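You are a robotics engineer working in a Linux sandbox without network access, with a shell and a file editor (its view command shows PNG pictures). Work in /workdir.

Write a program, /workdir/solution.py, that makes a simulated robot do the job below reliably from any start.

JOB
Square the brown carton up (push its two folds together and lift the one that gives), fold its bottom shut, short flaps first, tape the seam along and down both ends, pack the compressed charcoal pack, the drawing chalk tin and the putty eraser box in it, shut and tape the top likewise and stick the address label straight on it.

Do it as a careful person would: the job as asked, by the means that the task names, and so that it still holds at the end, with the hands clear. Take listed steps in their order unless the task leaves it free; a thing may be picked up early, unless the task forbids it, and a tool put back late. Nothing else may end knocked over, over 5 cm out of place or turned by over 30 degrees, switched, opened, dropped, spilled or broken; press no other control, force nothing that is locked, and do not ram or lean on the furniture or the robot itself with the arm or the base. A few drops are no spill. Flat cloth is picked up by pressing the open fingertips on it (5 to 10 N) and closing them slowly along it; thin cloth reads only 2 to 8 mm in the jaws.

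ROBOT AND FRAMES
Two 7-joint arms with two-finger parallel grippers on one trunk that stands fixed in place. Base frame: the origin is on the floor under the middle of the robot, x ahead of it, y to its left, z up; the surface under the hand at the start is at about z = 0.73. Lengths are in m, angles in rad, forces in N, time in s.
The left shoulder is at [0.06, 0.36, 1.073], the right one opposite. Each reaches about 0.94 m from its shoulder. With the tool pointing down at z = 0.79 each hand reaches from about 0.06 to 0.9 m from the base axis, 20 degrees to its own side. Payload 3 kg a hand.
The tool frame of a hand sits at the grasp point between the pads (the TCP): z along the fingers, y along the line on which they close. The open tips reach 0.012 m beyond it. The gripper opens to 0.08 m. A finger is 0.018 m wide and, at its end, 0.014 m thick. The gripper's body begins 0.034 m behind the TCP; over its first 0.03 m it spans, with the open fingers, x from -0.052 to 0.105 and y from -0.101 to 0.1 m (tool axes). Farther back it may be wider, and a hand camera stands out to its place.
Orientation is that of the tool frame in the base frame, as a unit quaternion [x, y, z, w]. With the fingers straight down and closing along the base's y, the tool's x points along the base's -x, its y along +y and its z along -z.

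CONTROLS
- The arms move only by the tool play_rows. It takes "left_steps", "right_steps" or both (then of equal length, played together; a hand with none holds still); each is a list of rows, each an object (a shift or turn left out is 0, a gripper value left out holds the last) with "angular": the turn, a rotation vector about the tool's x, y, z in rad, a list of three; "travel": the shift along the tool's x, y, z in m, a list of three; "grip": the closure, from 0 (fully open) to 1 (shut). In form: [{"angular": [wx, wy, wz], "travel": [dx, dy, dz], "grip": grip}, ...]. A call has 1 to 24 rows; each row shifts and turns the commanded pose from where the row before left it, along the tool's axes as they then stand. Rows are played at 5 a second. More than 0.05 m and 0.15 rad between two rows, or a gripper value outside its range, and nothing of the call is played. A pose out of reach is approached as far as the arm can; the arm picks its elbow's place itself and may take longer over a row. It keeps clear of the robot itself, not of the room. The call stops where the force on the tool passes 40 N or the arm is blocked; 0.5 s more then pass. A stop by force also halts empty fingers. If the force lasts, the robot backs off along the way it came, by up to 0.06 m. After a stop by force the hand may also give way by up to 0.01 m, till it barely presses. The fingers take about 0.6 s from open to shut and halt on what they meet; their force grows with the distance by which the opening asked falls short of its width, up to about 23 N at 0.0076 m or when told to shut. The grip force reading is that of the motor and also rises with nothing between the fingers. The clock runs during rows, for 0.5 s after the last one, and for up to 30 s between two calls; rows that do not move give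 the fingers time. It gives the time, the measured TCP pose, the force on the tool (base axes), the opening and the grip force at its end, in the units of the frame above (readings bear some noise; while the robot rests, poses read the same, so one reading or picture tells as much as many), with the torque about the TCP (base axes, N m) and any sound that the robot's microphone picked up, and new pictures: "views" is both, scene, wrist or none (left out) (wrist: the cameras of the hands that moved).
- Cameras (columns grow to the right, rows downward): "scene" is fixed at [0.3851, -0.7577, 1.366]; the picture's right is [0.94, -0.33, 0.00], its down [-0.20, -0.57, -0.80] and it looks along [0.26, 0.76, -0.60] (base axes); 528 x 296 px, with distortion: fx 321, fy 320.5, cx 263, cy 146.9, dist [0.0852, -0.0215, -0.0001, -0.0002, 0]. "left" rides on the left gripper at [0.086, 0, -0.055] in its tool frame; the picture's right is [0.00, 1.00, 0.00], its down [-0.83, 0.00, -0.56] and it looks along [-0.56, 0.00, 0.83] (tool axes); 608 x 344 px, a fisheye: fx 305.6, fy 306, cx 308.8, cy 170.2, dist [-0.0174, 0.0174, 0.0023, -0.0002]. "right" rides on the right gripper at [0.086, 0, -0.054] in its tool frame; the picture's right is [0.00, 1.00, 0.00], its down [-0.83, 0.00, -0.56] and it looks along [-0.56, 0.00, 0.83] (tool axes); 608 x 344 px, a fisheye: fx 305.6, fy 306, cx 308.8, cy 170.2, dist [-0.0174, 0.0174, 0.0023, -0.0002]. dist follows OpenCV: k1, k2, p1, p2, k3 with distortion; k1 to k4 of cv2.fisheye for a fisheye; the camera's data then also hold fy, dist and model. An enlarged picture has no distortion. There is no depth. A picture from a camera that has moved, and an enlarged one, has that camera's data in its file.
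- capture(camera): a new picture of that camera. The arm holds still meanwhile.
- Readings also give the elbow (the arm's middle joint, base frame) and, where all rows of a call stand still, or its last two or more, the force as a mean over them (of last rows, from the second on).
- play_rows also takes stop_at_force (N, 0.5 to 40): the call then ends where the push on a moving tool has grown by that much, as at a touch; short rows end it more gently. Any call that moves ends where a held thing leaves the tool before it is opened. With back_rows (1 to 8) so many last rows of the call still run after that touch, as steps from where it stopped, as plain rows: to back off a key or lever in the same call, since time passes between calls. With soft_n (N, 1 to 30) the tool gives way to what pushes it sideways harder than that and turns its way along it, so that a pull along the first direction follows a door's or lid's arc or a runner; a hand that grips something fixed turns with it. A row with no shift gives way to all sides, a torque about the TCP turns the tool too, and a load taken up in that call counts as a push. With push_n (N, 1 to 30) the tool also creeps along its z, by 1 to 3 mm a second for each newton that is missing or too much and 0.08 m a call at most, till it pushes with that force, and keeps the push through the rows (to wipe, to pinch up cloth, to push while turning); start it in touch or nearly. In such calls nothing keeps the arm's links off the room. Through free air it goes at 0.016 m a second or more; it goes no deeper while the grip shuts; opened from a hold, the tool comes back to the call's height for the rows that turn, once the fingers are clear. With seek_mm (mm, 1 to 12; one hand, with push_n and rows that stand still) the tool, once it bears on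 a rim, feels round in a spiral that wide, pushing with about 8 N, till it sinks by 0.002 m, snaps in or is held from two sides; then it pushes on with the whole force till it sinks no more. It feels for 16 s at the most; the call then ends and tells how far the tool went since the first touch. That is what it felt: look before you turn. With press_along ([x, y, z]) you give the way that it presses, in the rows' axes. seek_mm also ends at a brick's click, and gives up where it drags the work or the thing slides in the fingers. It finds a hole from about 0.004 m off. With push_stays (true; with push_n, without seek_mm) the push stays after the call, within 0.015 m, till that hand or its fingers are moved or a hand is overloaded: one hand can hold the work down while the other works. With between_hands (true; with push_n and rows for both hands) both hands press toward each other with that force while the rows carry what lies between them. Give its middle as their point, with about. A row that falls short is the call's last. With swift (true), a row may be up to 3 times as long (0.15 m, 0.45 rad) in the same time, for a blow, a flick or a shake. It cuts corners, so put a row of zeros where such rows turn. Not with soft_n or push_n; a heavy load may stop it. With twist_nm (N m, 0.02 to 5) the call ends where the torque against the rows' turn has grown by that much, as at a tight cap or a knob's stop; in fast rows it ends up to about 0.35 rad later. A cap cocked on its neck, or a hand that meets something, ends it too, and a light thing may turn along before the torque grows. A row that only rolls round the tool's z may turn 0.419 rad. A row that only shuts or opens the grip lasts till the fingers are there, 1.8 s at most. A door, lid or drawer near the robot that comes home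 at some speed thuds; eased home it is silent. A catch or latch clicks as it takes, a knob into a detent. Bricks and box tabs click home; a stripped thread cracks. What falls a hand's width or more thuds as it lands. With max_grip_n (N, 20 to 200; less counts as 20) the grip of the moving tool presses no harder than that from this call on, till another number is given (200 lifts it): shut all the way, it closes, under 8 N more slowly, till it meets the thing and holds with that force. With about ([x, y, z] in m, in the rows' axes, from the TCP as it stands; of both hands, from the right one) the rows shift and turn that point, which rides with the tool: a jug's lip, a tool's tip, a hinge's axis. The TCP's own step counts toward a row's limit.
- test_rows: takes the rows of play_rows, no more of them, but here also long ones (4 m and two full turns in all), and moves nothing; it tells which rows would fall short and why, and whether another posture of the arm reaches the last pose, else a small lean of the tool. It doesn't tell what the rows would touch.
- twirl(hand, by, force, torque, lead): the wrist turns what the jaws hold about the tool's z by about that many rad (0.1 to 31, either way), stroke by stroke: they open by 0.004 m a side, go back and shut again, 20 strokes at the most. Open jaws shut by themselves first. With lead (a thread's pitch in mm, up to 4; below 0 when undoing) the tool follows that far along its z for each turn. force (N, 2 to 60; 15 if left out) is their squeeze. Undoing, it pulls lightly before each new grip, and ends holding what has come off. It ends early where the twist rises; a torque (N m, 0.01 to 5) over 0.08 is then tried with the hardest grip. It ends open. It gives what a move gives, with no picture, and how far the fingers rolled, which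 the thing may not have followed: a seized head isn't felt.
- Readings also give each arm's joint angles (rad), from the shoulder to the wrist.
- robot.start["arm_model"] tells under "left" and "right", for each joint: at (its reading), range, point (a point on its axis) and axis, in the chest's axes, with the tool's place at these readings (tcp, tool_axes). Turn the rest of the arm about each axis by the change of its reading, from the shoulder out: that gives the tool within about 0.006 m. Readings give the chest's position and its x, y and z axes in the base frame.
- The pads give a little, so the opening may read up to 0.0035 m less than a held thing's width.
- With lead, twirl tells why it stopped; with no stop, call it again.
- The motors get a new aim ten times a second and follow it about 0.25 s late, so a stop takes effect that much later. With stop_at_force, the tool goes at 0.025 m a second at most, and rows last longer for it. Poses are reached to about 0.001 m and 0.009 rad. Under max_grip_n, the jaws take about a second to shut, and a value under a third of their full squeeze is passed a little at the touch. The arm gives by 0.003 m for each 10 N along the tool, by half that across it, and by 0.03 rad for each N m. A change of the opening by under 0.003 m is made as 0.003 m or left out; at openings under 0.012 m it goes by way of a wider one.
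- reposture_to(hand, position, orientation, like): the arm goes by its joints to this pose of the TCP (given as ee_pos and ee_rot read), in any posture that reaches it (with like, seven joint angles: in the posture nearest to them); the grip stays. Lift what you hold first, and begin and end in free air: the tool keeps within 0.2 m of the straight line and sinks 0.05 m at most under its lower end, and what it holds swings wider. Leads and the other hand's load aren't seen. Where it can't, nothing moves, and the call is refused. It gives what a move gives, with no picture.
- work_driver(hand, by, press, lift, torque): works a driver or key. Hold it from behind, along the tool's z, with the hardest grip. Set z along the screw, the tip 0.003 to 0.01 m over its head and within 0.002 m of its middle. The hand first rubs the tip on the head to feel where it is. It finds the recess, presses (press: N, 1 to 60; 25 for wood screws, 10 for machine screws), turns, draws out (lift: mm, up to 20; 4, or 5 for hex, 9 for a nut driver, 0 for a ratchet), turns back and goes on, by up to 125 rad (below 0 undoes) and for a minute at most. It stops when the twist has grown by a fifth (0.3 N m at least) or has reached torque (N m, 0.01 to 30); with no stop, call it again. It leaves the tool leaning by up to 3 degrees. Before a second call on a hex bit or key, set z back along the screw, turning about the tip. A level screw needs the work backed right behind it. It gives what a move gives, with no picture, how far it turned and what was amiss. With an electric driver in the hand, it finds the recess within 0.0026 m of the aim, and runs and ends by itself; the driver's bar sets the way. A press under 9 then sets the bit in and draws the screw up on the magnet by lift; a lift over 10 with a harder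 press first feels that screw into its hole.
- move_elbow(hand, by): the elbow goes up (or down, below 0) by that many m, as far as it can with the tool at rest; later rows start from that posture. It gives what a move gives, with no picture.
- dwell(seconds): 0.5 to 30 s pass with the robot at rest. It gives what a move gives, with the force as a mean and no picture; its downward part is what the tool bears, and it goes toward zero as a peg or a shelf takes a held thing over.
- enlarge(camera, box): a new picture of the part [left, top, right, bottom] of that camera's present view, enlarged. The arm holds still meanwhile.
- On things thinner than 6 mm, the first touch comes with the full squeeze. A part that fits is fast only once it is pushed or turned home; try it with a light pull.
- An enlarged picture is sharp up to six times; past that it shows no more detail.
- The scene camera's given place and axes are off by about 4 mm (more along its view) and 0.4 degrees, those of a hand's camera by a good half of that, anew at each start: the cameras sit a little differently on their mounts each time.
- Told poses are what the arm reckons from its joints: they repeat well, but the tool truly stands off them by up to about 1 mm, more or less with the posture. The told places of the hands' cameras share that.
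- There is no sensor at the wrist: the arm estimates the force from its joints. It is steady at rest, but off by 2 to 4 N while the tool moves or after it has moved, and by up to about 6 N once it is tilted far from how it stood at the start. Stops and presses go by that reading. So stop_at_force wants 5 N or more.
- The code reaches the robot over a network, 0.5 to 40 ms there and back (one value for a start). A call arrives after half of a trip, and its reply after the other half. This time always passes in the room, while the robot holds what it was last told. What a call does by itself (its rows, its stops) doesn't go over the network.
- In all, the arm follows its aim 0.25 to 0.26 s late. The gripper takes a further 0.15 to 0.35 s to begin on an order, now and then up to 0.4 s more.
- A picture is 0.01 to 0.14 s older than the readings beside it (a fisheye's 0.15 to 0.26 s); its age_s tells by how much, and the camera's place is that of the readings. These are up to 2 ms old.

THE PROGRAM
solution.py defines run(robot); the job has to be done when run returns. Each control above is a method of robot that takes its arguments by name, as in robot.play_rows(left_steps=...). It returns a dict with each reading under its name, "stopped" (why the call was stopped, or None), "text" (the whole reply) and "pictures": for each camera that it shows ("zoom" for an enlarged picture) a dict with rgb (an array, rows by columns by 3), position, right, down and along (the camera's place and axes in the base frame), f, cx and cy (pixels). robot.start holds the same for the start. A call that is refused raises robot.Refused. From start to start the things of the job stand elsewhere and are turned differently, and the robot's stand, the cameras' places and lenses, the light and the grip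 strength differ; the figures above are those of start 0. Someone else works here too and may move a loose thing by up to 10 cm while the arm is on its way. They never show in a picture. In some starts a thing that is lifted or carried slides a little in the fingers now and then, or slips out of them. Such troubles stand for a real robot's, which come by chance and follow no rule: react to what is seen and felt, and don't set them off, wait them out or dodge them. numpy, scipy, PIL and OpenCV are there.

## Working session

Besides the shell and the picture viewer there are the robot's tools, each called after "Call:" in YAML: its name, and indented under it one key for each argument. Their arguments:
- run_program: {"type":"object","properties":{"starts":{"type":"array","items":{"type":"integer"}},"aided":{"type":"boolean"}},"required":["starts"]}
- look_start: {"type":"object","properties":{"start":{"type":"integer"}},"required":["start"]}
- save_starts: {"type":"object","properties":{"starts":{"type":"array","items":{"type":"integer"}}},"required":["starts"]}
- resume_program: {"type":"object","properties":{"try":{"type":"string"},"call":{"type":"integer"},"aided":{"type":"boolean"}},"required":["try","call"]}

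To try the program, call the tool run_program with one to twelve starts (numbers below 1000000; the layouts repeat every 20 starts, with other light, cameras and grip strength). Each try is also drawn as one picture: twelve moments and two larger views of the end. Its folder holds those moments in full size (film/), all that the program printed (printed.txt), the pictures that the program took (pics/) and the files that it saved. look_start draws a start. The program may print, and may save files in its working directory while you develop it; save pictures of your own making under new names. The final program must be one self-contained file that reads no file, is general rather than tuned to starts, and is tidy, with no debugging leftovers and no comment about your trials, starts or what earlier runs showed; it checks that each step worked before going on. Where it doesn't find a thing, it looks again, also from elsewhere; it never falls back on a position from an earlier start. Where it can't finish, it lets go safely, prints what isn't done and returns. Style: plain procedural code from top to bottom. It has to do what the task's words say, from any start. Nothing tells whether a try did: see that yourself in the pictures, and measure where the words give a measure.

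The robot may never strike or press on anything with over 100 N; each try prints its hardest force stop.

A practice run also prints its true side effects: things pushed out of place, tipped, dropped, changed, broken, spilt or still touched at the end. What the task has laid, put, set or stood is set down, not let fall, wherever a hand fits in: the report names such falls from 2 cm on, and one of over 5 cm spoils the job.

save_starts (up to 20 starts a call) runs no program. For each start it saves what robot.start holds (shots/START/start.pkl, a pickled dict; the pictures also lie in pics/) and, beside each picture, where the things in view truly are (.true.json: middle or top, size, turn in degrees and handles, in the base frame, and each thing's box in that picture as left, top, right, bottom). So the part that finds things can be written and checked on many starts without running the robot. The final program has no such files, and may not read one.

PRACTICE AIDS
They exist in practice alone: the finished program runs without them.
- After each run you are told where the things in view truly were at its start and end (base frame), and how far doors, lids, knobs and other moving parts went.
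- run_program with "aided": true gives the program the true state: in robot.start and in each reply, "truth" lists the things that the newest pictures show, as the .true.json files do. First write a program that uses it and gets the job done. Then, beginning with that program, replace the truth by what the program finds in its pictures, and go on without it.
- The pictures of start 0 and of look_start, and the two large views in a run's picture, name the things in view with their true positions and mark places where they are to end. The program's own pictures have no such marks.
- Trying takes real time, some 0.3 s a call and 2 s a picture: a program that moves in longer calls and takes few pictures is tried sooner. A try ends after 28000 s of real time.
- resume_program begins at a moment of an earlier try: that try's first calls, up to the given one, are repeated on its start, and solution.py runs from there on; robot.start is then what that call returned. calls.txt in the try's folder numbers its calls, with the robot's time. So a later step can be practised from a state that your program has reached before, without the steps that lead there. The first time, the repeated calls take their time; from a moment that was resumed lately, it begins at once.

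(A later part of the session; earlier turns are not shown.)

```bash
cd /workdir; cat src/a_head.py src/b_shapes.py src/c_robot.py
```

```text
"""Makes up a carton, packs it, tapes it and labels it with two arms.

Poses are 4 x 4 matrices in the base frame. Lengths are in m, angles in degrees, forces in N.
A carton's frame lies in the middle of its four walls, x along the seam and z up.
"""
import re

import cv2
import numpy as np
from scipy.optimize import least_squares
from scipy.spatial.transform import Rotation

LEFT, RIGHT = "left", "right"
HANDS = (LEFT, RIGHT)
SIDE = {LEFT: 1, RIGHT: -1}
X, Y, Z = np.eye(3)
TABLE = 0.73
TIP = 0.012                    # the fingertips reach this far beyond the TCP
FINGER_HALF = 0.009
JAWS = 0.08
WRIST = 0.207                  # behind the TCP
ARM = 0.77                     # from the shoulder to the wrist, at the most
CAMERA = np.array([0.086, 0, -0.055])      # in the tool's frame
OVERHEAD = TABLE + 0.31        # a hand this high clears the carton on its open flaps

CARD = 0.0035
HALF_LENGTH, HALF_WIDTH = 0.11, 0.08       # inside
LONG_HINGE, SHORT_HINGE = 0.0455, 0.042    # above the middle of the walls
LONG_FLAP, SHORT_FLAP = 0.0815, 0.08
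ON_FLAPS = LONG_HINGE + LONG_FLAP          # height of the middle while it stands on open flaps
ON_BOTTOM = LONG_HINGE + CARD / 2
LID = LONG_HINGE + CARD
FLAT_HALF = HALF_LENGTH + HALF_WIDTH
FOLD_GAP = 0.05                # the jaws' opening while they square the carton up
ASKEW = -40                    # the carton's turn at which each hand reaches one short flap

ROLL_RADIUS, ROLL_HALF = 0.055, 0.023      # the tape gun's frame is in the middle of its roll, z toward the hub
ROLL_HEIGHT = 0.027            # while the gun lies on its side
HUB_RADIUS, ROLLER_RADIUS = 0.037, 0.012
ROLLER = np.array([0.105, -0.0602, 0.005])
HANDLE = np.array([-0.0775, -0.0257, 0.001])
HANDLE_BOX = ((-0.188, -0.0362, -0.012), (-0.06, -0.0162, 0.013))
GUN_RESTS = ((0, 0), (180, 0), (-90, -20), (-90, 10), (-90, 45), (-90, 180))     # tilt and pitch
TAPE_END = 0.046               # how far the tape runs down each end

BOARD = TABLE + 0.018
GOODS = {"charcoal pack": ("print", (0.13, 0.05, 0.024)),
         "chalk tin": ("teal", (0.095, 0.046, 0.022)),
         "eraser box": ("yellow", (0.066, 0.044, 0.034))}
LABEL_SIZE = (0.114, 0.076)
LABEL_TOP = TABLE + 0.075
LABEL_TAB = LABEL_SIZE[0] / 3  # the end that is held and bends up

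STATE = {}


class Trouble(Exception):
    """A step did not go as it should."""


class Slip(Trouble):
    """A held thing has moved in the jaws, or left them."""


# ---------------------------------------------------------------- geometry

def shift(x=0.0, y=0.0, z=0.0):
    pose = np.eye(4)
    pose[:3, 3] = x, y, z
    return pose


def turn(axis, degrees):
    pose = np.eye(4)
    pose[:3, :3] = Rotation.from_rotvec(np.radians(degrees) * axis).as_matrix()
    return pose


def placed(x, y, z, yaw):
    return shift(x, y, z) @ turn(Z, yaw)


def raised(pose, height):
    return shift(z=height) @ pose


def apply(pose, points):
    return np.asarray(points, float) @ pose[:3, :3].T + pose[:3, 3]


def yaw_of(pose):
    return np.degrees(np.arctan2(pose[1, 0], pose[0, 0]))


def wrap(degrees, period=360):
    return (degrees + period / 2) % period - period / 2


def sin(degrees):
    return np.sin(np.radians(degrees))


def cos(degrees):
    return np.cos(np.radians(degrees))


def rotation_between(a, b):
    return Rotation.from_matrix(a[:3, :3].T @ b[:3, :3]).as_rotvec()


def apart(a, b):
    """Distance and angle between two poses."""
    return np.linalg.norm(a[:3, 3] - b[:3, 3]), np.degrees(np.linalg.norm(rotation_between(a, b)))


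def blend(a, b, share):
    pose = a @ turn(rotation_between(a, b), np.degrees(share))
    pose[:3, 3] = a[:3, 3] + share * (b[:3, 3] - a[:3, 3])
    return pose


DOWN = turn(Y, 180)            # fingers down, the hand's camera toward -x
GUN_GRIP = shift(*HANDLE) @ DOWN
SHOULDER = {hand: np.array([0.06, SIDE[hand] * 0.36, 1.073]) for hand in HANDS}
REST = {LEFT: shift(0.48, 0.16, 1.1) @ DOWN, RIGHT: shift(0.48, -0.58, 1.1) @ DOWN}


def fingertip(point, attitude, along_x=0.0, along_y=0.0):
    """The tool pose that puts a spot of the fingertips' plane at a point."""
    return shift(*point) @ attitude @ DOWN @ shift(-along_x, -along_y, -TIP)


def overreach(hand, pose):
    """How much nearer to the shoulder a pose has to come to be within reach, as a level vector."""
    out = apply(pose, (0, 0, -WRIST)) - SHOULDER[hand]
    level = np.hypot(*out[:2])
    return max(0, level - np.sqrt(ARM ** 2 - out[2] ** 2)) / level * out * (1, 1, 0)


def within_reach(hand, pose):
    return shift(*-overreach(hand, pose)) @ pose


def lean_to_reach(x, y):
    """How far the right hand has to lean to get to a spot near the table."""
    return np.degrees(np.arcsin(min(0.75, np.linalg.norm(overreach(RIGHT, shift(x + 0.02, y, TABLE) @ DOWN)) / WRIST)))


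def lookout(point, heading, distance, dip):
    """The tool pose whose camera has a point in the part of its picture that the fingers leave free."""
    eye = placed(*point, heading) @ shift(-distance * cos(dip), 0, distance * sin(dip))
    return eye @ turn(Y, dip - 64) @ DOWN @ shift(*-CAMERA)


# ---------------------------------------------------------------- where the hands go on the carton

def near_fold_stop(corner, squeeze=0.0):
    """Both fingers against the flat carton's near fold, giving room as the wall over it rises."""
    room = max(0, 0.042 + (CARD - 0.058 * cos(corner)) / sin(corner))
    lean = np.interp(corner, (20, 40), (7, 0))
    return fingertip((squeeze - room, 0, 0.0012 + 2 * FINGER_HALF * sin(lean)), turn(Y, -lean), -FINGER_HALF)


def far_fold_lift(corner, squeeze=0.0, press=0.0, lean=25):
    """The far fold in the nook of one leaning finger; measured from the near fold, like near_fold_stop."""
    point = (2 * HALF_LENGTH + 2 * HALF_WIDTH * cos(corner) + 0.001 * sin(corner) - squeeze, 0,
             CARD + 2 * HALF_WIDTH * sin(corner) - 0.001 - press)
    return fingertip(point, turn(Y, np.interp(corner, (50, 90), (lean, 3))) @ turn(Z, 90), 0, -FOLD_GAP / 2)


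def flap_pinch(side, outward):
    """Jaws on the edge of a long flap that leans outward by that angle."""
    hinge = shift(0, side * HALF_WIDTH, LONG_HINGE) @ turn(X, -side * outward)
    return hinge @ shift(0, side * CARD / 2, LONG_FLAP - 0.016) @ DOWN


def short_flap_push(hand, angle):
    """One finger of the open hand on the outside of a short flap that is folded in by that angle."""
    end = -SIDE[hand]
    hinge = shift(end * HALF_LENGTH, 0, SHORT_HINGE) @ turn(Y, -end * angle)
    point = apply(hinge, (end * 0.0115, 0, 0.05))
    return shift(*point) @ turn(Y, end * 25) @ turn(Z, 90) @ DOWN @ shift(0, -end * 0.047, -0.005)


def short_flap_pinch(hand):
    """Jaws astride an end of the carton, to squeeze its short flap toward the inside of the wall."""
    end = -SIDE[hand]
    return fingertip((end * (HALF_LENGTH + CARD), 0, 0), turn(Y, end * 25) @ turn(Z, 90), 0, -end * 0.0135)


def long_flap_push(hand, angle, reach):
    """Both fingers on the outside of a long flap that is folded in by that angle."""
    point = apply(shift(-HALF_WIDTH, 0, LONG_HINGE) @ turn(Y, angle), (-0.0145, 0, reach))
    return turn(Z, -90 * SIDE[hand]) @ shift(*point) @ turn(Y, -35) @ DOWN @ shift(z=-0.003)


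def long_flap_spread(hand, outward, reach=0.06):
    """Both fingers on the inside of a long flap that leans outward by that angle."""
    point = apply(shift(-HALF_WIDTH, 0, LONG_HINGE) @ turn(Y, -outward), (0, 0, reach))
    return turn(Z, -90 * SIDE[hand]) @ fingertip(point, turn(Y, -20), FINGER_HALF)


def seam_hold(height, along=-0.06):
    """A finger on each long flap, beside the seam."""
    return fingertip((along, 0, LID + height), turn(Y, -25), FINGER_HALF)


def side_hold(height):
    """Both fingers on the left long flap, out of the tape gun's way."""
    return turn(Z, -90) @ fingertip((-0.062, 0, LID + height), turn(Y, -35), FINGER_HALF)


def wall_press(hand, gap, roll, lean):
    """Fingertips end on against a long wall. At roll 0 the cameras hang down; lean lifts the wrists."""
    point = (-HALF_WIDTH - CARD - gap - FINGER_HALF * abs(sin(lean)), 0, 0)
    return turn(Y, roll) @ turn(Z, -90 * SIDE[hand]) @ fingertip(point, turn(Y, lean - 90))


def roller_at(along, height, lean):
    """The tape gun's frame with its roller over the seam and its handle leaning toward the robot."""
    upright = np.eye(4)
    upright[:3, :3] = np.column_stack([-Z, X, -Y])
    return shift(along, 0, LID + height) @ turn(Y, -lean) @ upright @ shift(*-ROLLER)


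def label_hold(crease, pitch):
    """Jaws on the label's tab, pitched down along the label; crease is the frame where the tab ends."""
    return crease @ turn(Y, pitch - 90) @ turn(Z, -90) @ DOWN @ shift(z=-0.02 - TIP)


# ---------------------------------------------------------------- shapes, as arrays of four-cornered faces

BLOCK_FACES = np.array([[[int(bit) for bit in f"{corner:03b}"] for corner in face] for face in
                        ((0, 1, 3, 2), (4, 5, 7, 6), (0, 1, 5, 4), (2, 3, 7, 6), (0, 2, 6, 4), (1, 3, 7, 5))])


def block(pose, low, high):
    return apply(pose, np.where(BLOCK_FACES, high, low))


def carton_shape(corner=90, upper=(0, 0, 0, 0), lower=0):
    """corner is the angle between the walls; upper, how far the left, right, far and near flaps are folded in."""
    x, y = HALF_WIDTH * cos(corner), HALF_WIDTH * sin(corner)
    walls = ((placed(x, y, 0, 0), HALF_LENGTH, LONG_HINGE, LONG_FLAP),
             (placed(-x, -y, 0, 180), HALF_LENGTH, LONG_HINGE, LONG_FLAP),
             (placed(HALF_LENGTH, 0, 0, corner - 180), HALF_WIDTH, SHORT_HINGE, SHORT_FLAP),
             (placed(-HALF_LENGTH, 0, 0, corner), HALF_WIDTH, SHORT_HINGE, SHORT_FLAP))
    faces = []
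    for (wall, half, hinge, flap), fold in zip(walls, upper):
        faces.append(block(wall, (-half, 0, -hinge), (half, CARD, hinge)))
        for end, angle in ((wall, fold), (wall @ turn(Y, 180), lower)):
            faces.append(block(end @ shift(z=hinge) @ turn(X, angle), (0.002 - half, 0, 0), (half - 0.002, CARD, flap)))
    return np.concatenate(faces)


def lying_frame(x, y, yaw, corner):
    """The carton's frame when it lies on the long wall whose middle is at x, y."""
    return placed(x, y, TABLE + CARD, yaw) @ turn(X, 90) @ shift(HALF_WIDTH * cos(corner), HALF_WIDTH * sin(corner))


def lying_shape(x, y, yaw, corner):
    return apply(lying_frame(x, y, yaw, corner), carton_shape(corner))


def flat_shape(x, y, yaw, corner=2):
    """The flat carton, with the middle between its two folds at x, y."""
    return lying_shape(x - HALF_WIDTH * cos(yaw), y - HALF_WIDTH * sin(yaw), yaw, corner)


def standing_shape(x, y, yaw, corner, *upper):
    return apply(placed(x, y, TABLE + ON_FLAPS, yaw), carton_shape(corner, upper))


def upright_shape(x, y, yaw, corner, *upper):
    return apply(placed(x, y, TABLE + ON_BOTTOM, yaw), carton_shape(corner, upper, 90))


def drum(middle, radius, half, sides):
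    rim = np.array([(radius * cos(angle), radius * sin(angle), 0) for angle in np.linspace(0, 360, sides + 1)])
    mantle = [(a - half * Z, b - half * Z, b + half * Z, a + half * Z) for a, b in zip(rim, rim[1:])]
    ends = [np.vstack([0 * Z, rim[i:i + 3]]) + end * half * Z for i in range(0, sides, 2) for end in (-1, 1)]
    return np.concatenate([mantle, ends]) + middle


def gun_frame(x, y, yaw, tilt=0, pitch=0):
    """tilt turns the tape gun off its side, and pitch turns it about the axis of its roll."""
    height = ROLL_RADIUS * abs(sin(tilt)) + ROLL_HEIGHT * abs(cos(tilt))
    return placed(x, y, TABLE + height, yaw) @ turn(X, tilt) @ turn(Z, pitch)


GUN_RED = np.concatenate([block(shift(), *HANDLE_BOX), drum(ROLL_HALF * Z, HUB_RADIUS, 0.001, 18)])
GUN_PLATE = np.array([(x, y, -ROLL_HEIGHT) for x, y in ((-0.075, 0.013), (0.026, 0.015), (0.06, -0.053), (-0.075, -0.044),
                                                       (0.109, -0.058), (0.103, -0.063))])[[[0, 1, 2, 3], [1, 4, 5, 2]]]
GUN_WHOLE = np.concatenate([block(shift(), *HANDLE_BOX), drum(0, ROLL_RADIUS, ROLL_HALF, 18), GUN_PLATE,
                            drum(ROLLER * (1, 1, 0), ROLLER_RADIUS, ROLL_HALF, 6),
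                            block(placed(0.042, 0.036, 0, -50), (0, 0, -ROLL_HALF), (0.112, 0.0005, ROLL_HALF))])


def gun_shape(x, y, yaw):
    """The handle and the hub of the tape gun, as it lies on its side."""
    return apply(gun_frame(x, y, yaw), GUN_RED)


def fallen_gun_shape(*numbers):
    return apply(gun_frame(*numbers), GUN_WHOLE)


def sheet_shape(length, width, height):
    """The shape of a level rectangle, by its x, y and yaw."""
    corners = [[(x * length / 2, y * width / 2, 0) for x, y in ((-1, -1), (1, -1), (1, 1), (-1, 1))]]
    return lambda x, y, yaw: apply(placed(x, y, height, yaw), corners)


def goods_shape(name, foot):
    """The coloured part of a thing whose underside is at that height, by its x, y and yaw."""
    colour, (length, width, height) = GOODS[name]
    if colour == "print":
        return sheet_shape(length - 0.006, width - 0.006, foot + height)
    half = np.array([length / 2 - 0.001, width / 2 - 0.001])
    return lambda x, y, yaw: block(placed(x, y, foot, yaw), (*-half, 0), (*half, height - 0.001))


# ---------------------------------------------------------------- moving

def call(control, **arguments):
    reply = getattr(STATE["robot"], control)(**arguments)
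    STATE["readings"].update(reply)
    return reply


def reading(hand, name):
    return STATE["readings"][f"{hand}_{name}"]


def force(hand):
    return np.array(reading(hand, "contact_force"))


def tool(hand):
    pose = shift(*reading(hand, "ee_pos"))
    pose[:3, :3] = Rotation.from_quat(reading(hand, "ee_rot")).as_matrix()
    return pose


def aim(hand):
    return STATE["aim"][hand]


def play(paths, speed=0.22, spin=40, gap=None, touch=None):
    """Takes the hands through their poses in step. With touch, tells whether a push of that force ended the move."""
    hands = list(paths)
    track = [[aim(hand) for hand in hands]]
    for goals in zip(*paths.values()):
        legs = list(zip(track[-1], goals))
        seconds = max(np.max(np.divide(apart(*leg), (speed, spin))) for leg in legs)
        count = max(1, int(np.ceil(5 * seconds - 1e-6)))
        track += [[blend(*leg, (row + 1) / count) for leg in legs] for row in range(count)]

    for first in range(1, len(track), 24):
        arguments = {"stop_at_force": touch} if touch else {}
        for index, hand in enumerate(hands):
            poses = [row[index] for row in track[first - 1:first + 24]]
            arguments[f"{hand}_steps"] = [
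                {"travel": (np.linalg.inv(a) @ b)[:3, 3].tolist(), "angular": rotation_between(a, b).tolist(),
                 **({} if gap is None else {"grip": 1 - gap / JAWS})} for a, b in zip(poses, poses[1:])]
            STATE["aim"][hand] = poses[-1]
        reply = call("play_rows", **arguments)
        STATE["heard"] += reply["text"]
        short = "out of reach" in reply["text"] or any(apart(tool(hand), aim(hand))[0] > 0.025 for hand in hands)
        if reply["stopped"] or short:
            STATE["aim"].update({hand: tool(hand) for hand in hands})
        if gap is None:
            check_holds(hands, "left the tool" in reply["text"])
        if "left the tool" in reply["text"] and reply["stopped"]:      # a flap has yielded to the jaws
            rest_of_track = track[first - 1 + int(re.search(r"in row (\d+)", reply["stopped"]).group(1)):]
            return play(dict(zip(hands, zip(*rest_of_track))), speed, spin, gap, touch)
        if touch and reply["stopped"]:
            return True
        expect(not reply["stopped"] and not short, reply["stopped"] or "a pose is out of reach")
    return False


def check_holds(hands, told_of_loss):
    """What a hand has lost is to be looked for under it."""
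    for hand in hands:
        name = STATE["held"][hand]
        if name and (told_of_loss or reading(hand, "opening") < STATE["width"][hand] / 2 - 0.001):
            STATE["held"][hand] = None
            STATE["foot"].pop(name, None)
            STATE[name] = (*tool(hand)[:2, 3], STATE[name][2])
            raise Slip(f"the {name} slipped out of the jaws")


def move(hand, *poses, **options):
    return play({hand: poses}, **options)


def both(pose_of, rows, **options):
    """Moves both hands through pose_of(hand, *row)."""
    return play({hand: [pose_of(hand, *row) for row in rows] for hand in HANDS}, **options)


def set_jaws(hand, gap):
    move(hand, aim(hand), gap=gap)
    return reading(hand, "opening")


def seize(hand, name, least, most):
    """Shuts the jaws. Tells whether they hold something of the right width."""
    STATE["width"][hand] = set_jaws(hand, 0)
    STATE["held"][hand] = name if least <= STATE["width"][hand] <= most else None
    return bool(STATE["held"][hand])


def release(hand, gap):
    STATE["held"][hand] = None
    set_jaws(hand, gap)


def lean_and_heading(pose):
    """Splits a hand's attitude, so that its wrist can be led round the side on which it turns freely."""
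    axis = np.cross(-Z, pose[:3, 2])
    size = np.linalg.norm(axis) + 1e-9
    lean = axis / size * np.degrees(np.arctan2(size, -pose[2, 2]))
    return lean, yaw_of(turn(lean, -1) @ pose @ DOWN)


def posture(hand, pose):
    """Joint angles for a pose, with the upper arm untwisted and the elbow not out to the left."""
    model = STATE["arm model"][hand]
    home = shift(*model["tcp"])
    home[:3, :3] = np.transpose(model["tool_axes"])

    def misses(joints):
        links = [shift(*STATE["readings"]["chest position"])]
        for point, axis, change in zip(np.array(model["point"]), np.array(model["axis"]), np.degrees(joints - model["at"])):
            links.append(links[-1] @ shift(*point) @ turn(axis, change) @ shift(*-point))
        reached, elbow = links[7] @ home, apply(links[3], model["point"][3])
        return np.r_[(reached - pose)[:3, 3], 0.3 * rotation_between(reached, pose), 0.01 * joints[2], 0.3 * max(0, elbow[1] - 0.35)]

    return least_squares(misses, model["at"], bounds=np.transpose(model["range"])).x


def overhead(hand, pose):
    return within_reach(hand, raised(pose, max(0, OVERHEAD + 0.02 - pose[2, 3])))


def straighten(hand, goal):
    """Keeps the elbow clear of the room: untwists the upper arm, and goes by the joints where the left arm folds up."""
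    folds_up = hand == LEFT and np.linalg.norm(apply(goal, (0, 0, -WRIST)) - SHOULDER[hand]) < 0.56
    if not folds_up and abs(reading(hand, "joint angles")[2]) < 0.45:
        return
    if aim(hand)[2, 3] < OVERHEAD:
        move(hand, overhead(hand, aim(hand)))
    pose = overhead(hand, goal) if folds_up else tool(hand)
    try:
        reply = call("reposture_to", hand=hand, position=pose[:3, 3].tolist(), like=posture(hand, pose).tolist(),
                     orientation=Rotation.from_matrix(pose[:3, :3]).as_quat().tolist())
    except STATE["robot"].Refused:
        return
    STATE["aim"][hand] = tool(hand)
    expect(not reply["stopped"], reply["stopped"])


def travel(goals, height=OVERHEAD, gap=None):
    """Takes each hand up to a height, over to its goal and down to it, and lets it settle there."""
    paths = {}
    for hand, goal in goals.items():
        if height >= OVERHEAD and not STATE["held"][hand]:
            straighten(hand, goal)
        ends = [np.r_[pose[:2, 3], max(pose[2, 3], height), np.r_[lean_and_heading(pose)]] for pose in (aim(hand), goal)]
        paths[hand] = [within_reach(hand, shift(*spot[:3]) @ turn(spot[3:6], 1) @ turn(Z, spot[6]) @ DOWN)
                       for spot in np.linspace(*ends, 4)] + [goal] * 3
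    play(paths, gap=gap)
    STATE["aim"].update({hand: tool(hand) for hand in goals})


def rest(*hands):
    goals = {hand: REST[hand] for hand in hands if apart(aim(hand), REST[hand])[0] > 0.01}
    if goals:
        travel(goals)


def expect(condition, complaint, kind=Trouble):
    if not condition:
        raise kind(complaint)
```

```bash
cd /workdir; cat src/d_vision.py
```

```text
# ---------------------------------------------------------------- seeing

SURE, LIKELY = 0.8, 0.55       # shares of an outline that match


def ramp(values, zero, one):
    return np.clip((values - zero) / (one - zero), 0, 1)


def disc(size):
    return cv2.getStructuringElement(cv2.MORPH_ELLIPSE, (size, size))


def project(view, points):
    """Fisheye pixels of points in the base frame."""
    x, y, z = np.moveaxis(apply(np.linalg.inv(view["camera"]), points), -1, 0)
    radius = np.hypot(x, y) + 1e-9
    angle = np.arctan2(radius, z)
    scale = angle * np.polyval([*view["dist"][3::-1], 1], angle ** 2) / radius
    return np.stack([view["cx"] + view["f"] * x * scale, view["cy"] + view["fy"] * y * scale], axis=-1)


def make_view(hand, picture, tool, opening):
    """A picture with its camera's pose, its colours balanced on the green table, and the fingers blanked out."""
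    view = {key: picture[key] for key in ("f", "fy", "cx", "cy", "dist")}
    told = np.eye(4)
    told[:3] = np.column_stack([picture[key] for key in ("right", "down", "along", "position")])
    told[:3, :3] = Rotation.from_matrix(told[:3, :3]).as_matrix()
    view.update(hand=hand, told=told, camera=told @ STATE["mount"][hand])

    logs = np.log(cv2.GaussianBlur(np.asarray(picture["rgb"], np.float32), (0, 0), 0.6) + 3)
    red, blue = logs[..., 0] - logs[..., 1], logs[..., 2] - logs[..., 1]
    greenish = (red > -0.36) & (red < -0.12) & (blue < 0.03) & (logs[..., 1] > 3.7)
    if greenish.mean() > 0.08:
        STATE["green"][hand] = np.median(logs[greenish], axis=0)
    logs = logs - STATE["green"][hand]
    view.update(red=logs[..., 0] - logs[..., 1] - 0.21, blue=logs[..., 2] - logs[..., 1] - 0.14,
                light=logs.mean(axis=2), hidden=np.zeros(red.shape, np.uint8))

    for side in (-1, 1):
        finger = [(x, side * (opening / 2 + y), z) for x in (-0.014, 0.014)
                  for y, z in ((-0.002, 0.015), (0.018, 0.015), (-0.002, -0.034), (0.042, -0.034))]
        cv2.fillConvexPoly(view["hidden"], cv2.convexHull(project(view, apply(tool, finger)).astype(np.int32)), 1)
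    return view


def colour_map(view, colour):
    """How well each pixel fits a colour, from 0 to 1; not a number where the fingers hide the view."""
    red, blue, light = view["red"], view["blue"], view["light"]
    yellow = np.minimum(ramp(blue, -0.35, -0.75), ramp(red + 0.3 * blue, 0.06, -0.02))
    if colour in ("light", "blue"):
        fits = view[colour]
    elif colour == "brown":
        fits = np.minimum(ramp(red, -0.15, 0.13), ramp(blue, -0.1, -0.22)) * (1 - yellow)
    elif colour == "green":
        fits = ramp(np.hypot(red + 0.21, blue + 0.14), 0.18, 0.1)
    elif colour == "red":
        fits = np.minimum(ramp(red, 0.3, 0.8), ramp(red + blue, -0.1, 0.5))
    elif colour == "gun":
        bright = np.fmax(ramp(red - blue, 0.6, 0.9), colour_map(view, "red"))
        steel = ramp(np.hypot(cv2.blur(red, (3, 3)), cv2.blur(blue, (3, 3))), 0.17, 0.12) * ramp(light, 0.45, 0.3)
        fits = np.maximum(bright, cv2.erode(steel, disc(3)) * cv2.dilate(bright, disc(61)))
    elif colour == "yellow":
        fits = yellow * ramp(red, -0.12, 0)
    elif colour == "teal":
        fits = ramp(red, -0.28, -0.5) * ramp(light, -2.1, -1.7)
    elif colour == "print":
        ground = cv2.morphologyEx(light, cv2.MORPH_OPEN, disc(9))
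        tint = cv2.dilate(np.hypot(*(cv2.blur(hue, (5, 5)) for hue in (red, blue))), disc(3))
        fits = ramp(np.exp(light) - np.exp(ground), 0.08, 0.2) * ramp(ground, 0.1, -0.1) * ramp(tint, 0.22, 0.16)
    else:
        fits = ramp(light, 0.15, 0.55) * ramp(np.hypot(red, blue), 0.26, 0.1)
    if colour in ("yellow", "teal", "print", "white", "gun"):
        fits = cv2.morphologyEx(fits, cv2.MORPH_CLOSE, disc({"print": 21, "gun": 15}.get(colour, 9)))
    return np.where(view["hidden"], np.nan, fits).astype(np.float32)


def sample(view, colour, points):
    """The colour's fit at a table of points in the base frame; not a number where they are out of sight."""
    if ("map", colour) not in view:
        view["map", colour] = colour_map(view, colour)
    pixels = project(view, points).astype(np.float32)
    return cv2.remap(view["map", colour], pixels[..., 0], pixels[..., 1], cv2.INTER_LINEAR, borderValue=np.nan)


def on_edges(faces, edge, share):
    starts, ends = faces.reshape(-1, 3), np.roll(faces, -1, axis=1).reshape(-1, 3)
    return starts[edge] + share[:, None] * (ends - starts)[edge]


def outline(faces, view):
    """Spots on a shape's outline in a view: each one's edge, its share along that edge, and the way outward."""
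    eye = view["camera"][:3, 3]
    runs = (np.roll(faces, -1, axis=1) - faces).reshape(-1, 3)
    counts = np.round(np.linalg.norm(runs, axis=1) / 0.008).astype(int)
    edge = np.repeat(np.arange(len(runs)), counts)
    share = np.concatenate([(np.arange(count) + 0.5) / max(count, 1) for count in counts])
    rays = on_edges(faces, edge, share) - eye
    across = np.cross(runs[edge], rays)
    across /= np.linalg.norm(across, axis=1, keepdims=True)
    fences = np.cross(faces - eye, runs.reshape(faces.shape)).reshape(-1, 3)

    def covered(step):
        sides = ((rays + step * across) @ fences.T > 0).reshape(len(rays), -1, 4).sum(axis=2)
        return (sides % 4 == 0).any(axis=1)

    ahead, behind = covered(0.0003) | covered(0.005), covered(-0.0003) | covered(-0.005)
    keep = ahead != behind
    return edge[keep], share[keep], np.where(ahead[:, None], -across, across)[keep]


def edge_targets(faces, view, colour, span):
    """Where the colour ends near each visible spot of the outline, as (edge, share, way outward, point, offset)."""
    edge, share, outward = outline(faces, view)
    points = on_edges(faces, edge, share)
    offsets = np.arange(-span - 0.004, span + 0.00401, 0.00025)
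    profiles = sample(view, colour, points[:, None] + offsets[:, None] * outward[:, None])
    seen = ~np.isnan(profiles[:, np.abs(offsets) < 0.004]).any(axis=1)
    kernel = np.sign(np.arange(16, -17, -1)) * np.hanning(35)[1:-1]
    drops = np.lib.stride_tricks.sliding_window_view(profiles, 33, axis=1) @ kernel / kernel[:16].sum()
    drops = np.nan_to_num(drops) * (1 - 0.3 * np.abs(offsets[16:-16]) / span)
    found = seen & (drops.max(axis=1) > 0.2)
    offset = offsets[16:-16][drops.argmax(axis=1)]
    targets = points + offset[:, None] * outward
    match = (found & (np.abs(offset) < 0.003)).sum() / max(seen.sum(), 0.4 * len(seen), 1)
    return edge[found], share[found], outward[found], targets[found], match


def mount_error(numbers):
    return shift(*numbers[:3]) @ turn(numbers[3:], 1)


def fit(views, colour, shape, guess, spread, mounts=False):
    """Adjusts a shape's numbers till its outline lies on the colour's edges. Gives them, and the share that matches.

    With mounts, six more numbers for each hand tell how its camera sits off the told place.
    """
    count = len(guess)
    guess = np.r_[guess, np.zeros(12 * mounts)]
    spread = np.r_[spread, np.tile(np.repeat((0.001, 0.1), 3), 2 * mounts)]

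    def faces_in_views(steps):
        numbers = guess + steps * spread
        faces = shape(*numbers[:count])
        if not mounts:
            return [faces] * len(views)
        errors = dict(zip(HANDS, numbers[count:].reshape(2, 6)))
        return [apply(view["camera"] @ np.linalg.inv(view["told"] @ mount_error(errors[view["hand"]])), faces)
                for view in views]

    def misses(steps):
        return np.concatenate([steps] + [1000 * np.sum((on_edges(faces, edge, share) - points) * outward, axis=1)
                                         for faces, (edge, share, outward, points, _) in zip(faces_in_views(steps), targets)])

    best = np.zeros(len(guess))
    for span in (0.02, 0.012, 0.006, 0.004):
        targets = [edge_targets(faces, view, colour, span) for faces, view in zip(faces_in_views(best), views)]
        best = least_squares(misses, best, loss="cauchy", f_scale=200 * span, max_nfev=8).x
    match = np.mean([edge_targets(faces, view, colour, 0.006)[-1] for faces, view in zip(faces_in_views(best), views)])
    return guess + best * spread, match


def search(views, colour, shape, guess, reach, yaws, step):
    """The x, y and yaw on a grid round the guess at which the shape best fits the colour."""
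    line = np.arange(-np.ceil(reach / step), np.ceil(reach / step) + 1) * step
    moves = np.array([(x, y, 0) for x in line for y in line if np.hypot(x, y) < reach + step])
    best = (-np.inf, guess)
    for yaw in yaws:
        faces = shape(*guess[:2], guess[2] + yaw, *guess[3:])
        scores = np.zeros(len(moves))
        for view in views:
            edge, share, outward = outline(faces, view)
            pick = np.linspace(0, len(edge) - 1, 60).astype(int)
            points = on_edges(faces, edge[pick], share[pick]) + moves[:, None]
            for side in (-1, 1):
                fits = sample(view, colour, points + side * step * outward[pick])
                scores -= side * np.nan_to_num(fits - 0.5).mean(axis=1)
        if scores.max() > best[0]:
            x, y, _ = moves[scores.argmax()]
            best = (scores.max(), (guess[0] + x, guess[1] + y, guess[2] + yaw, *guess[3:]))
    return best[1]


def pictures(hands):
    return [make_view(hand, call("capture", camera=hand)["pictures"][hand], tool(hand), reading(hand, "opening"))
            for hand in hands]


def look_at(point, hands, heading, distance, dip):
    """Pictures of a point, each hand looking from its own side."""
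    travel({hand: within_reach(hand, lookout(point, -SIDE[hand] * heading, distance, dip)) for hand in hands})
    return pictures(hands)


def spot(views, colour, shape, guess, spread, reach=0.13, yaws=range(-30, 31, 10), step=0.012):
    """Fits a shape at the guess, and searches round it where that is no good."""
    numbers, match = fit(views, colour, shape, guess, spread)
    if match > SURE:
        return numbers, match
    searched = fit(views, colour, shape, search(views, colour, shape, guess, reach, yaws, step), spread)
    return searched if searched[1] > match else (numbers, match)


def find_carton(shape, guess, spread, height):
    """Looks at the carton with both hands' cameras, from further sides if need be."""
    for heading, distance, reach, swing in ((45, 0.45, 0.13, 30), (65, 0.5, 0.2, 90), (55, 0.42, 0.3, 90)):
        STATE["views"] = look_at((*STATE["carton"][:2], TABLE + height), HANDS, heading, distance, 46)
        numbers, match = spot(STATE["views"], "brown", shape, (*STATE["carton"], *guess), (0.03, 0.03, 10, *spread),
                              reach, range(-swing, swing + 1, 10))
        if match > LIKELY:
            STATE["carton"] = numbers[:3]
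            return numbers
    raise Trouble("the carton is not seen as it should be")


def find_small(hand, name, colour, shape, reach=0.13):
    """Looks for a thing with one hand's camera, from further sides if need be."""
    x, y, _ = STATE[name]
    for heading, distance, wider in ((0, 0.36, 0), (50, 0.4, 0.05), (-40, 0.5, 0.2)):
        views = look_at((x, y, TABLE + 0.03), [hand], heading, distance, 64)
        numbers, match = spot(views, colour, shape, STATE[name], (0.03, 0.03, 20), reach + wider, range(-180, 180, 15), 0.01)
        if match > LIKELY:
            STATE[name] = numbers
            return views
    raise Trouble(f"the {name} is not to be seen")


def fit_fallen_gun(views, rest, reach):
    """A pose of the tape gun near one of its rests, and how well it matches; not at all if its handle is not red."""
    numbers, match = spot(views, "gun", fallen_gun_shape, (*STATE["tape gun"], *rest), (0.03, 0.03, 20, 3, 15),
                          reach, range(-180, 180, 15))
    handle = apply(gun_frame(*numbers), [[HANDLE - back * X for back in np.arange(0.01, 0.1, 0.005)]])
    return numbers, match * (np.mean(np.fmax.reduce([sample(view, "red", handle) for view in views]) > 0.5) > 0.6)


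def find_gun():
    """The tape gun's x, y, yaw, tilt and pitch, however it has come to rest."""
    views = []
    for heading, distance, reach in ((20, 0.4, 0.15), (70, 0.42, 0.25), (0, 0.5, 0.3), (50, 0.55, 0.4)):
        views = views[-1:] + look_at((*STATE["tape gun"][:2], TABLE + 0.03), [RIGHT], heading, distance, 60)
        numbers, match = spot(views[-1:], "red", gun_shape, STATE["tape gun"], (0.03, 0.03, 20), reach, range(-180, 180, 15))
        if match > SURE:
            STATE["tape gun"] = numbers
            return (*numbers, 0, 0)
        if len(views) > 1:
            (x, y, yaw, tilt, pitch), match = max((fit_fallen_gun(views, rest, reach) for rest in GUN_RESTS), key=lambda found: found[1])
            if match > 0.2:
                STATE["tape gun"] = (x, y, wrap(yaw + pitch * round(cos(tilt))))
            if match > 0.4:
                return (*STATE["tape gun"], tilt, pitch * abs(round(sin(tilt))))
    raise Trouble("the tape gun is not to be seen")


def hover_over(hand, name, colour, shape, hover_of, gap):
    """Brings a hand close to a thing, till a look from there shows the thing where the hand expects it."""
    for _ in range(4):
        travel({hand: hover_of(*STATE[name])}, TABLE + 0.2, gap)
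        numbers, match = spot(pictures([hand]), colour, shape, STATE[name], (0.03, 0.03, 20), step=0.008)
        if match <= LIKELY:
            find_small(hand, name, colour, shape)
            continue
        distance, angle = apart(hover_of(*numbers), hover_of(*STATE[name]))
        STATE[name] = numbers
        if distance < 0.012 and angle < 6:
            return numbers
    raise Trouble(f"the {name} is not seen clearly enough")
```

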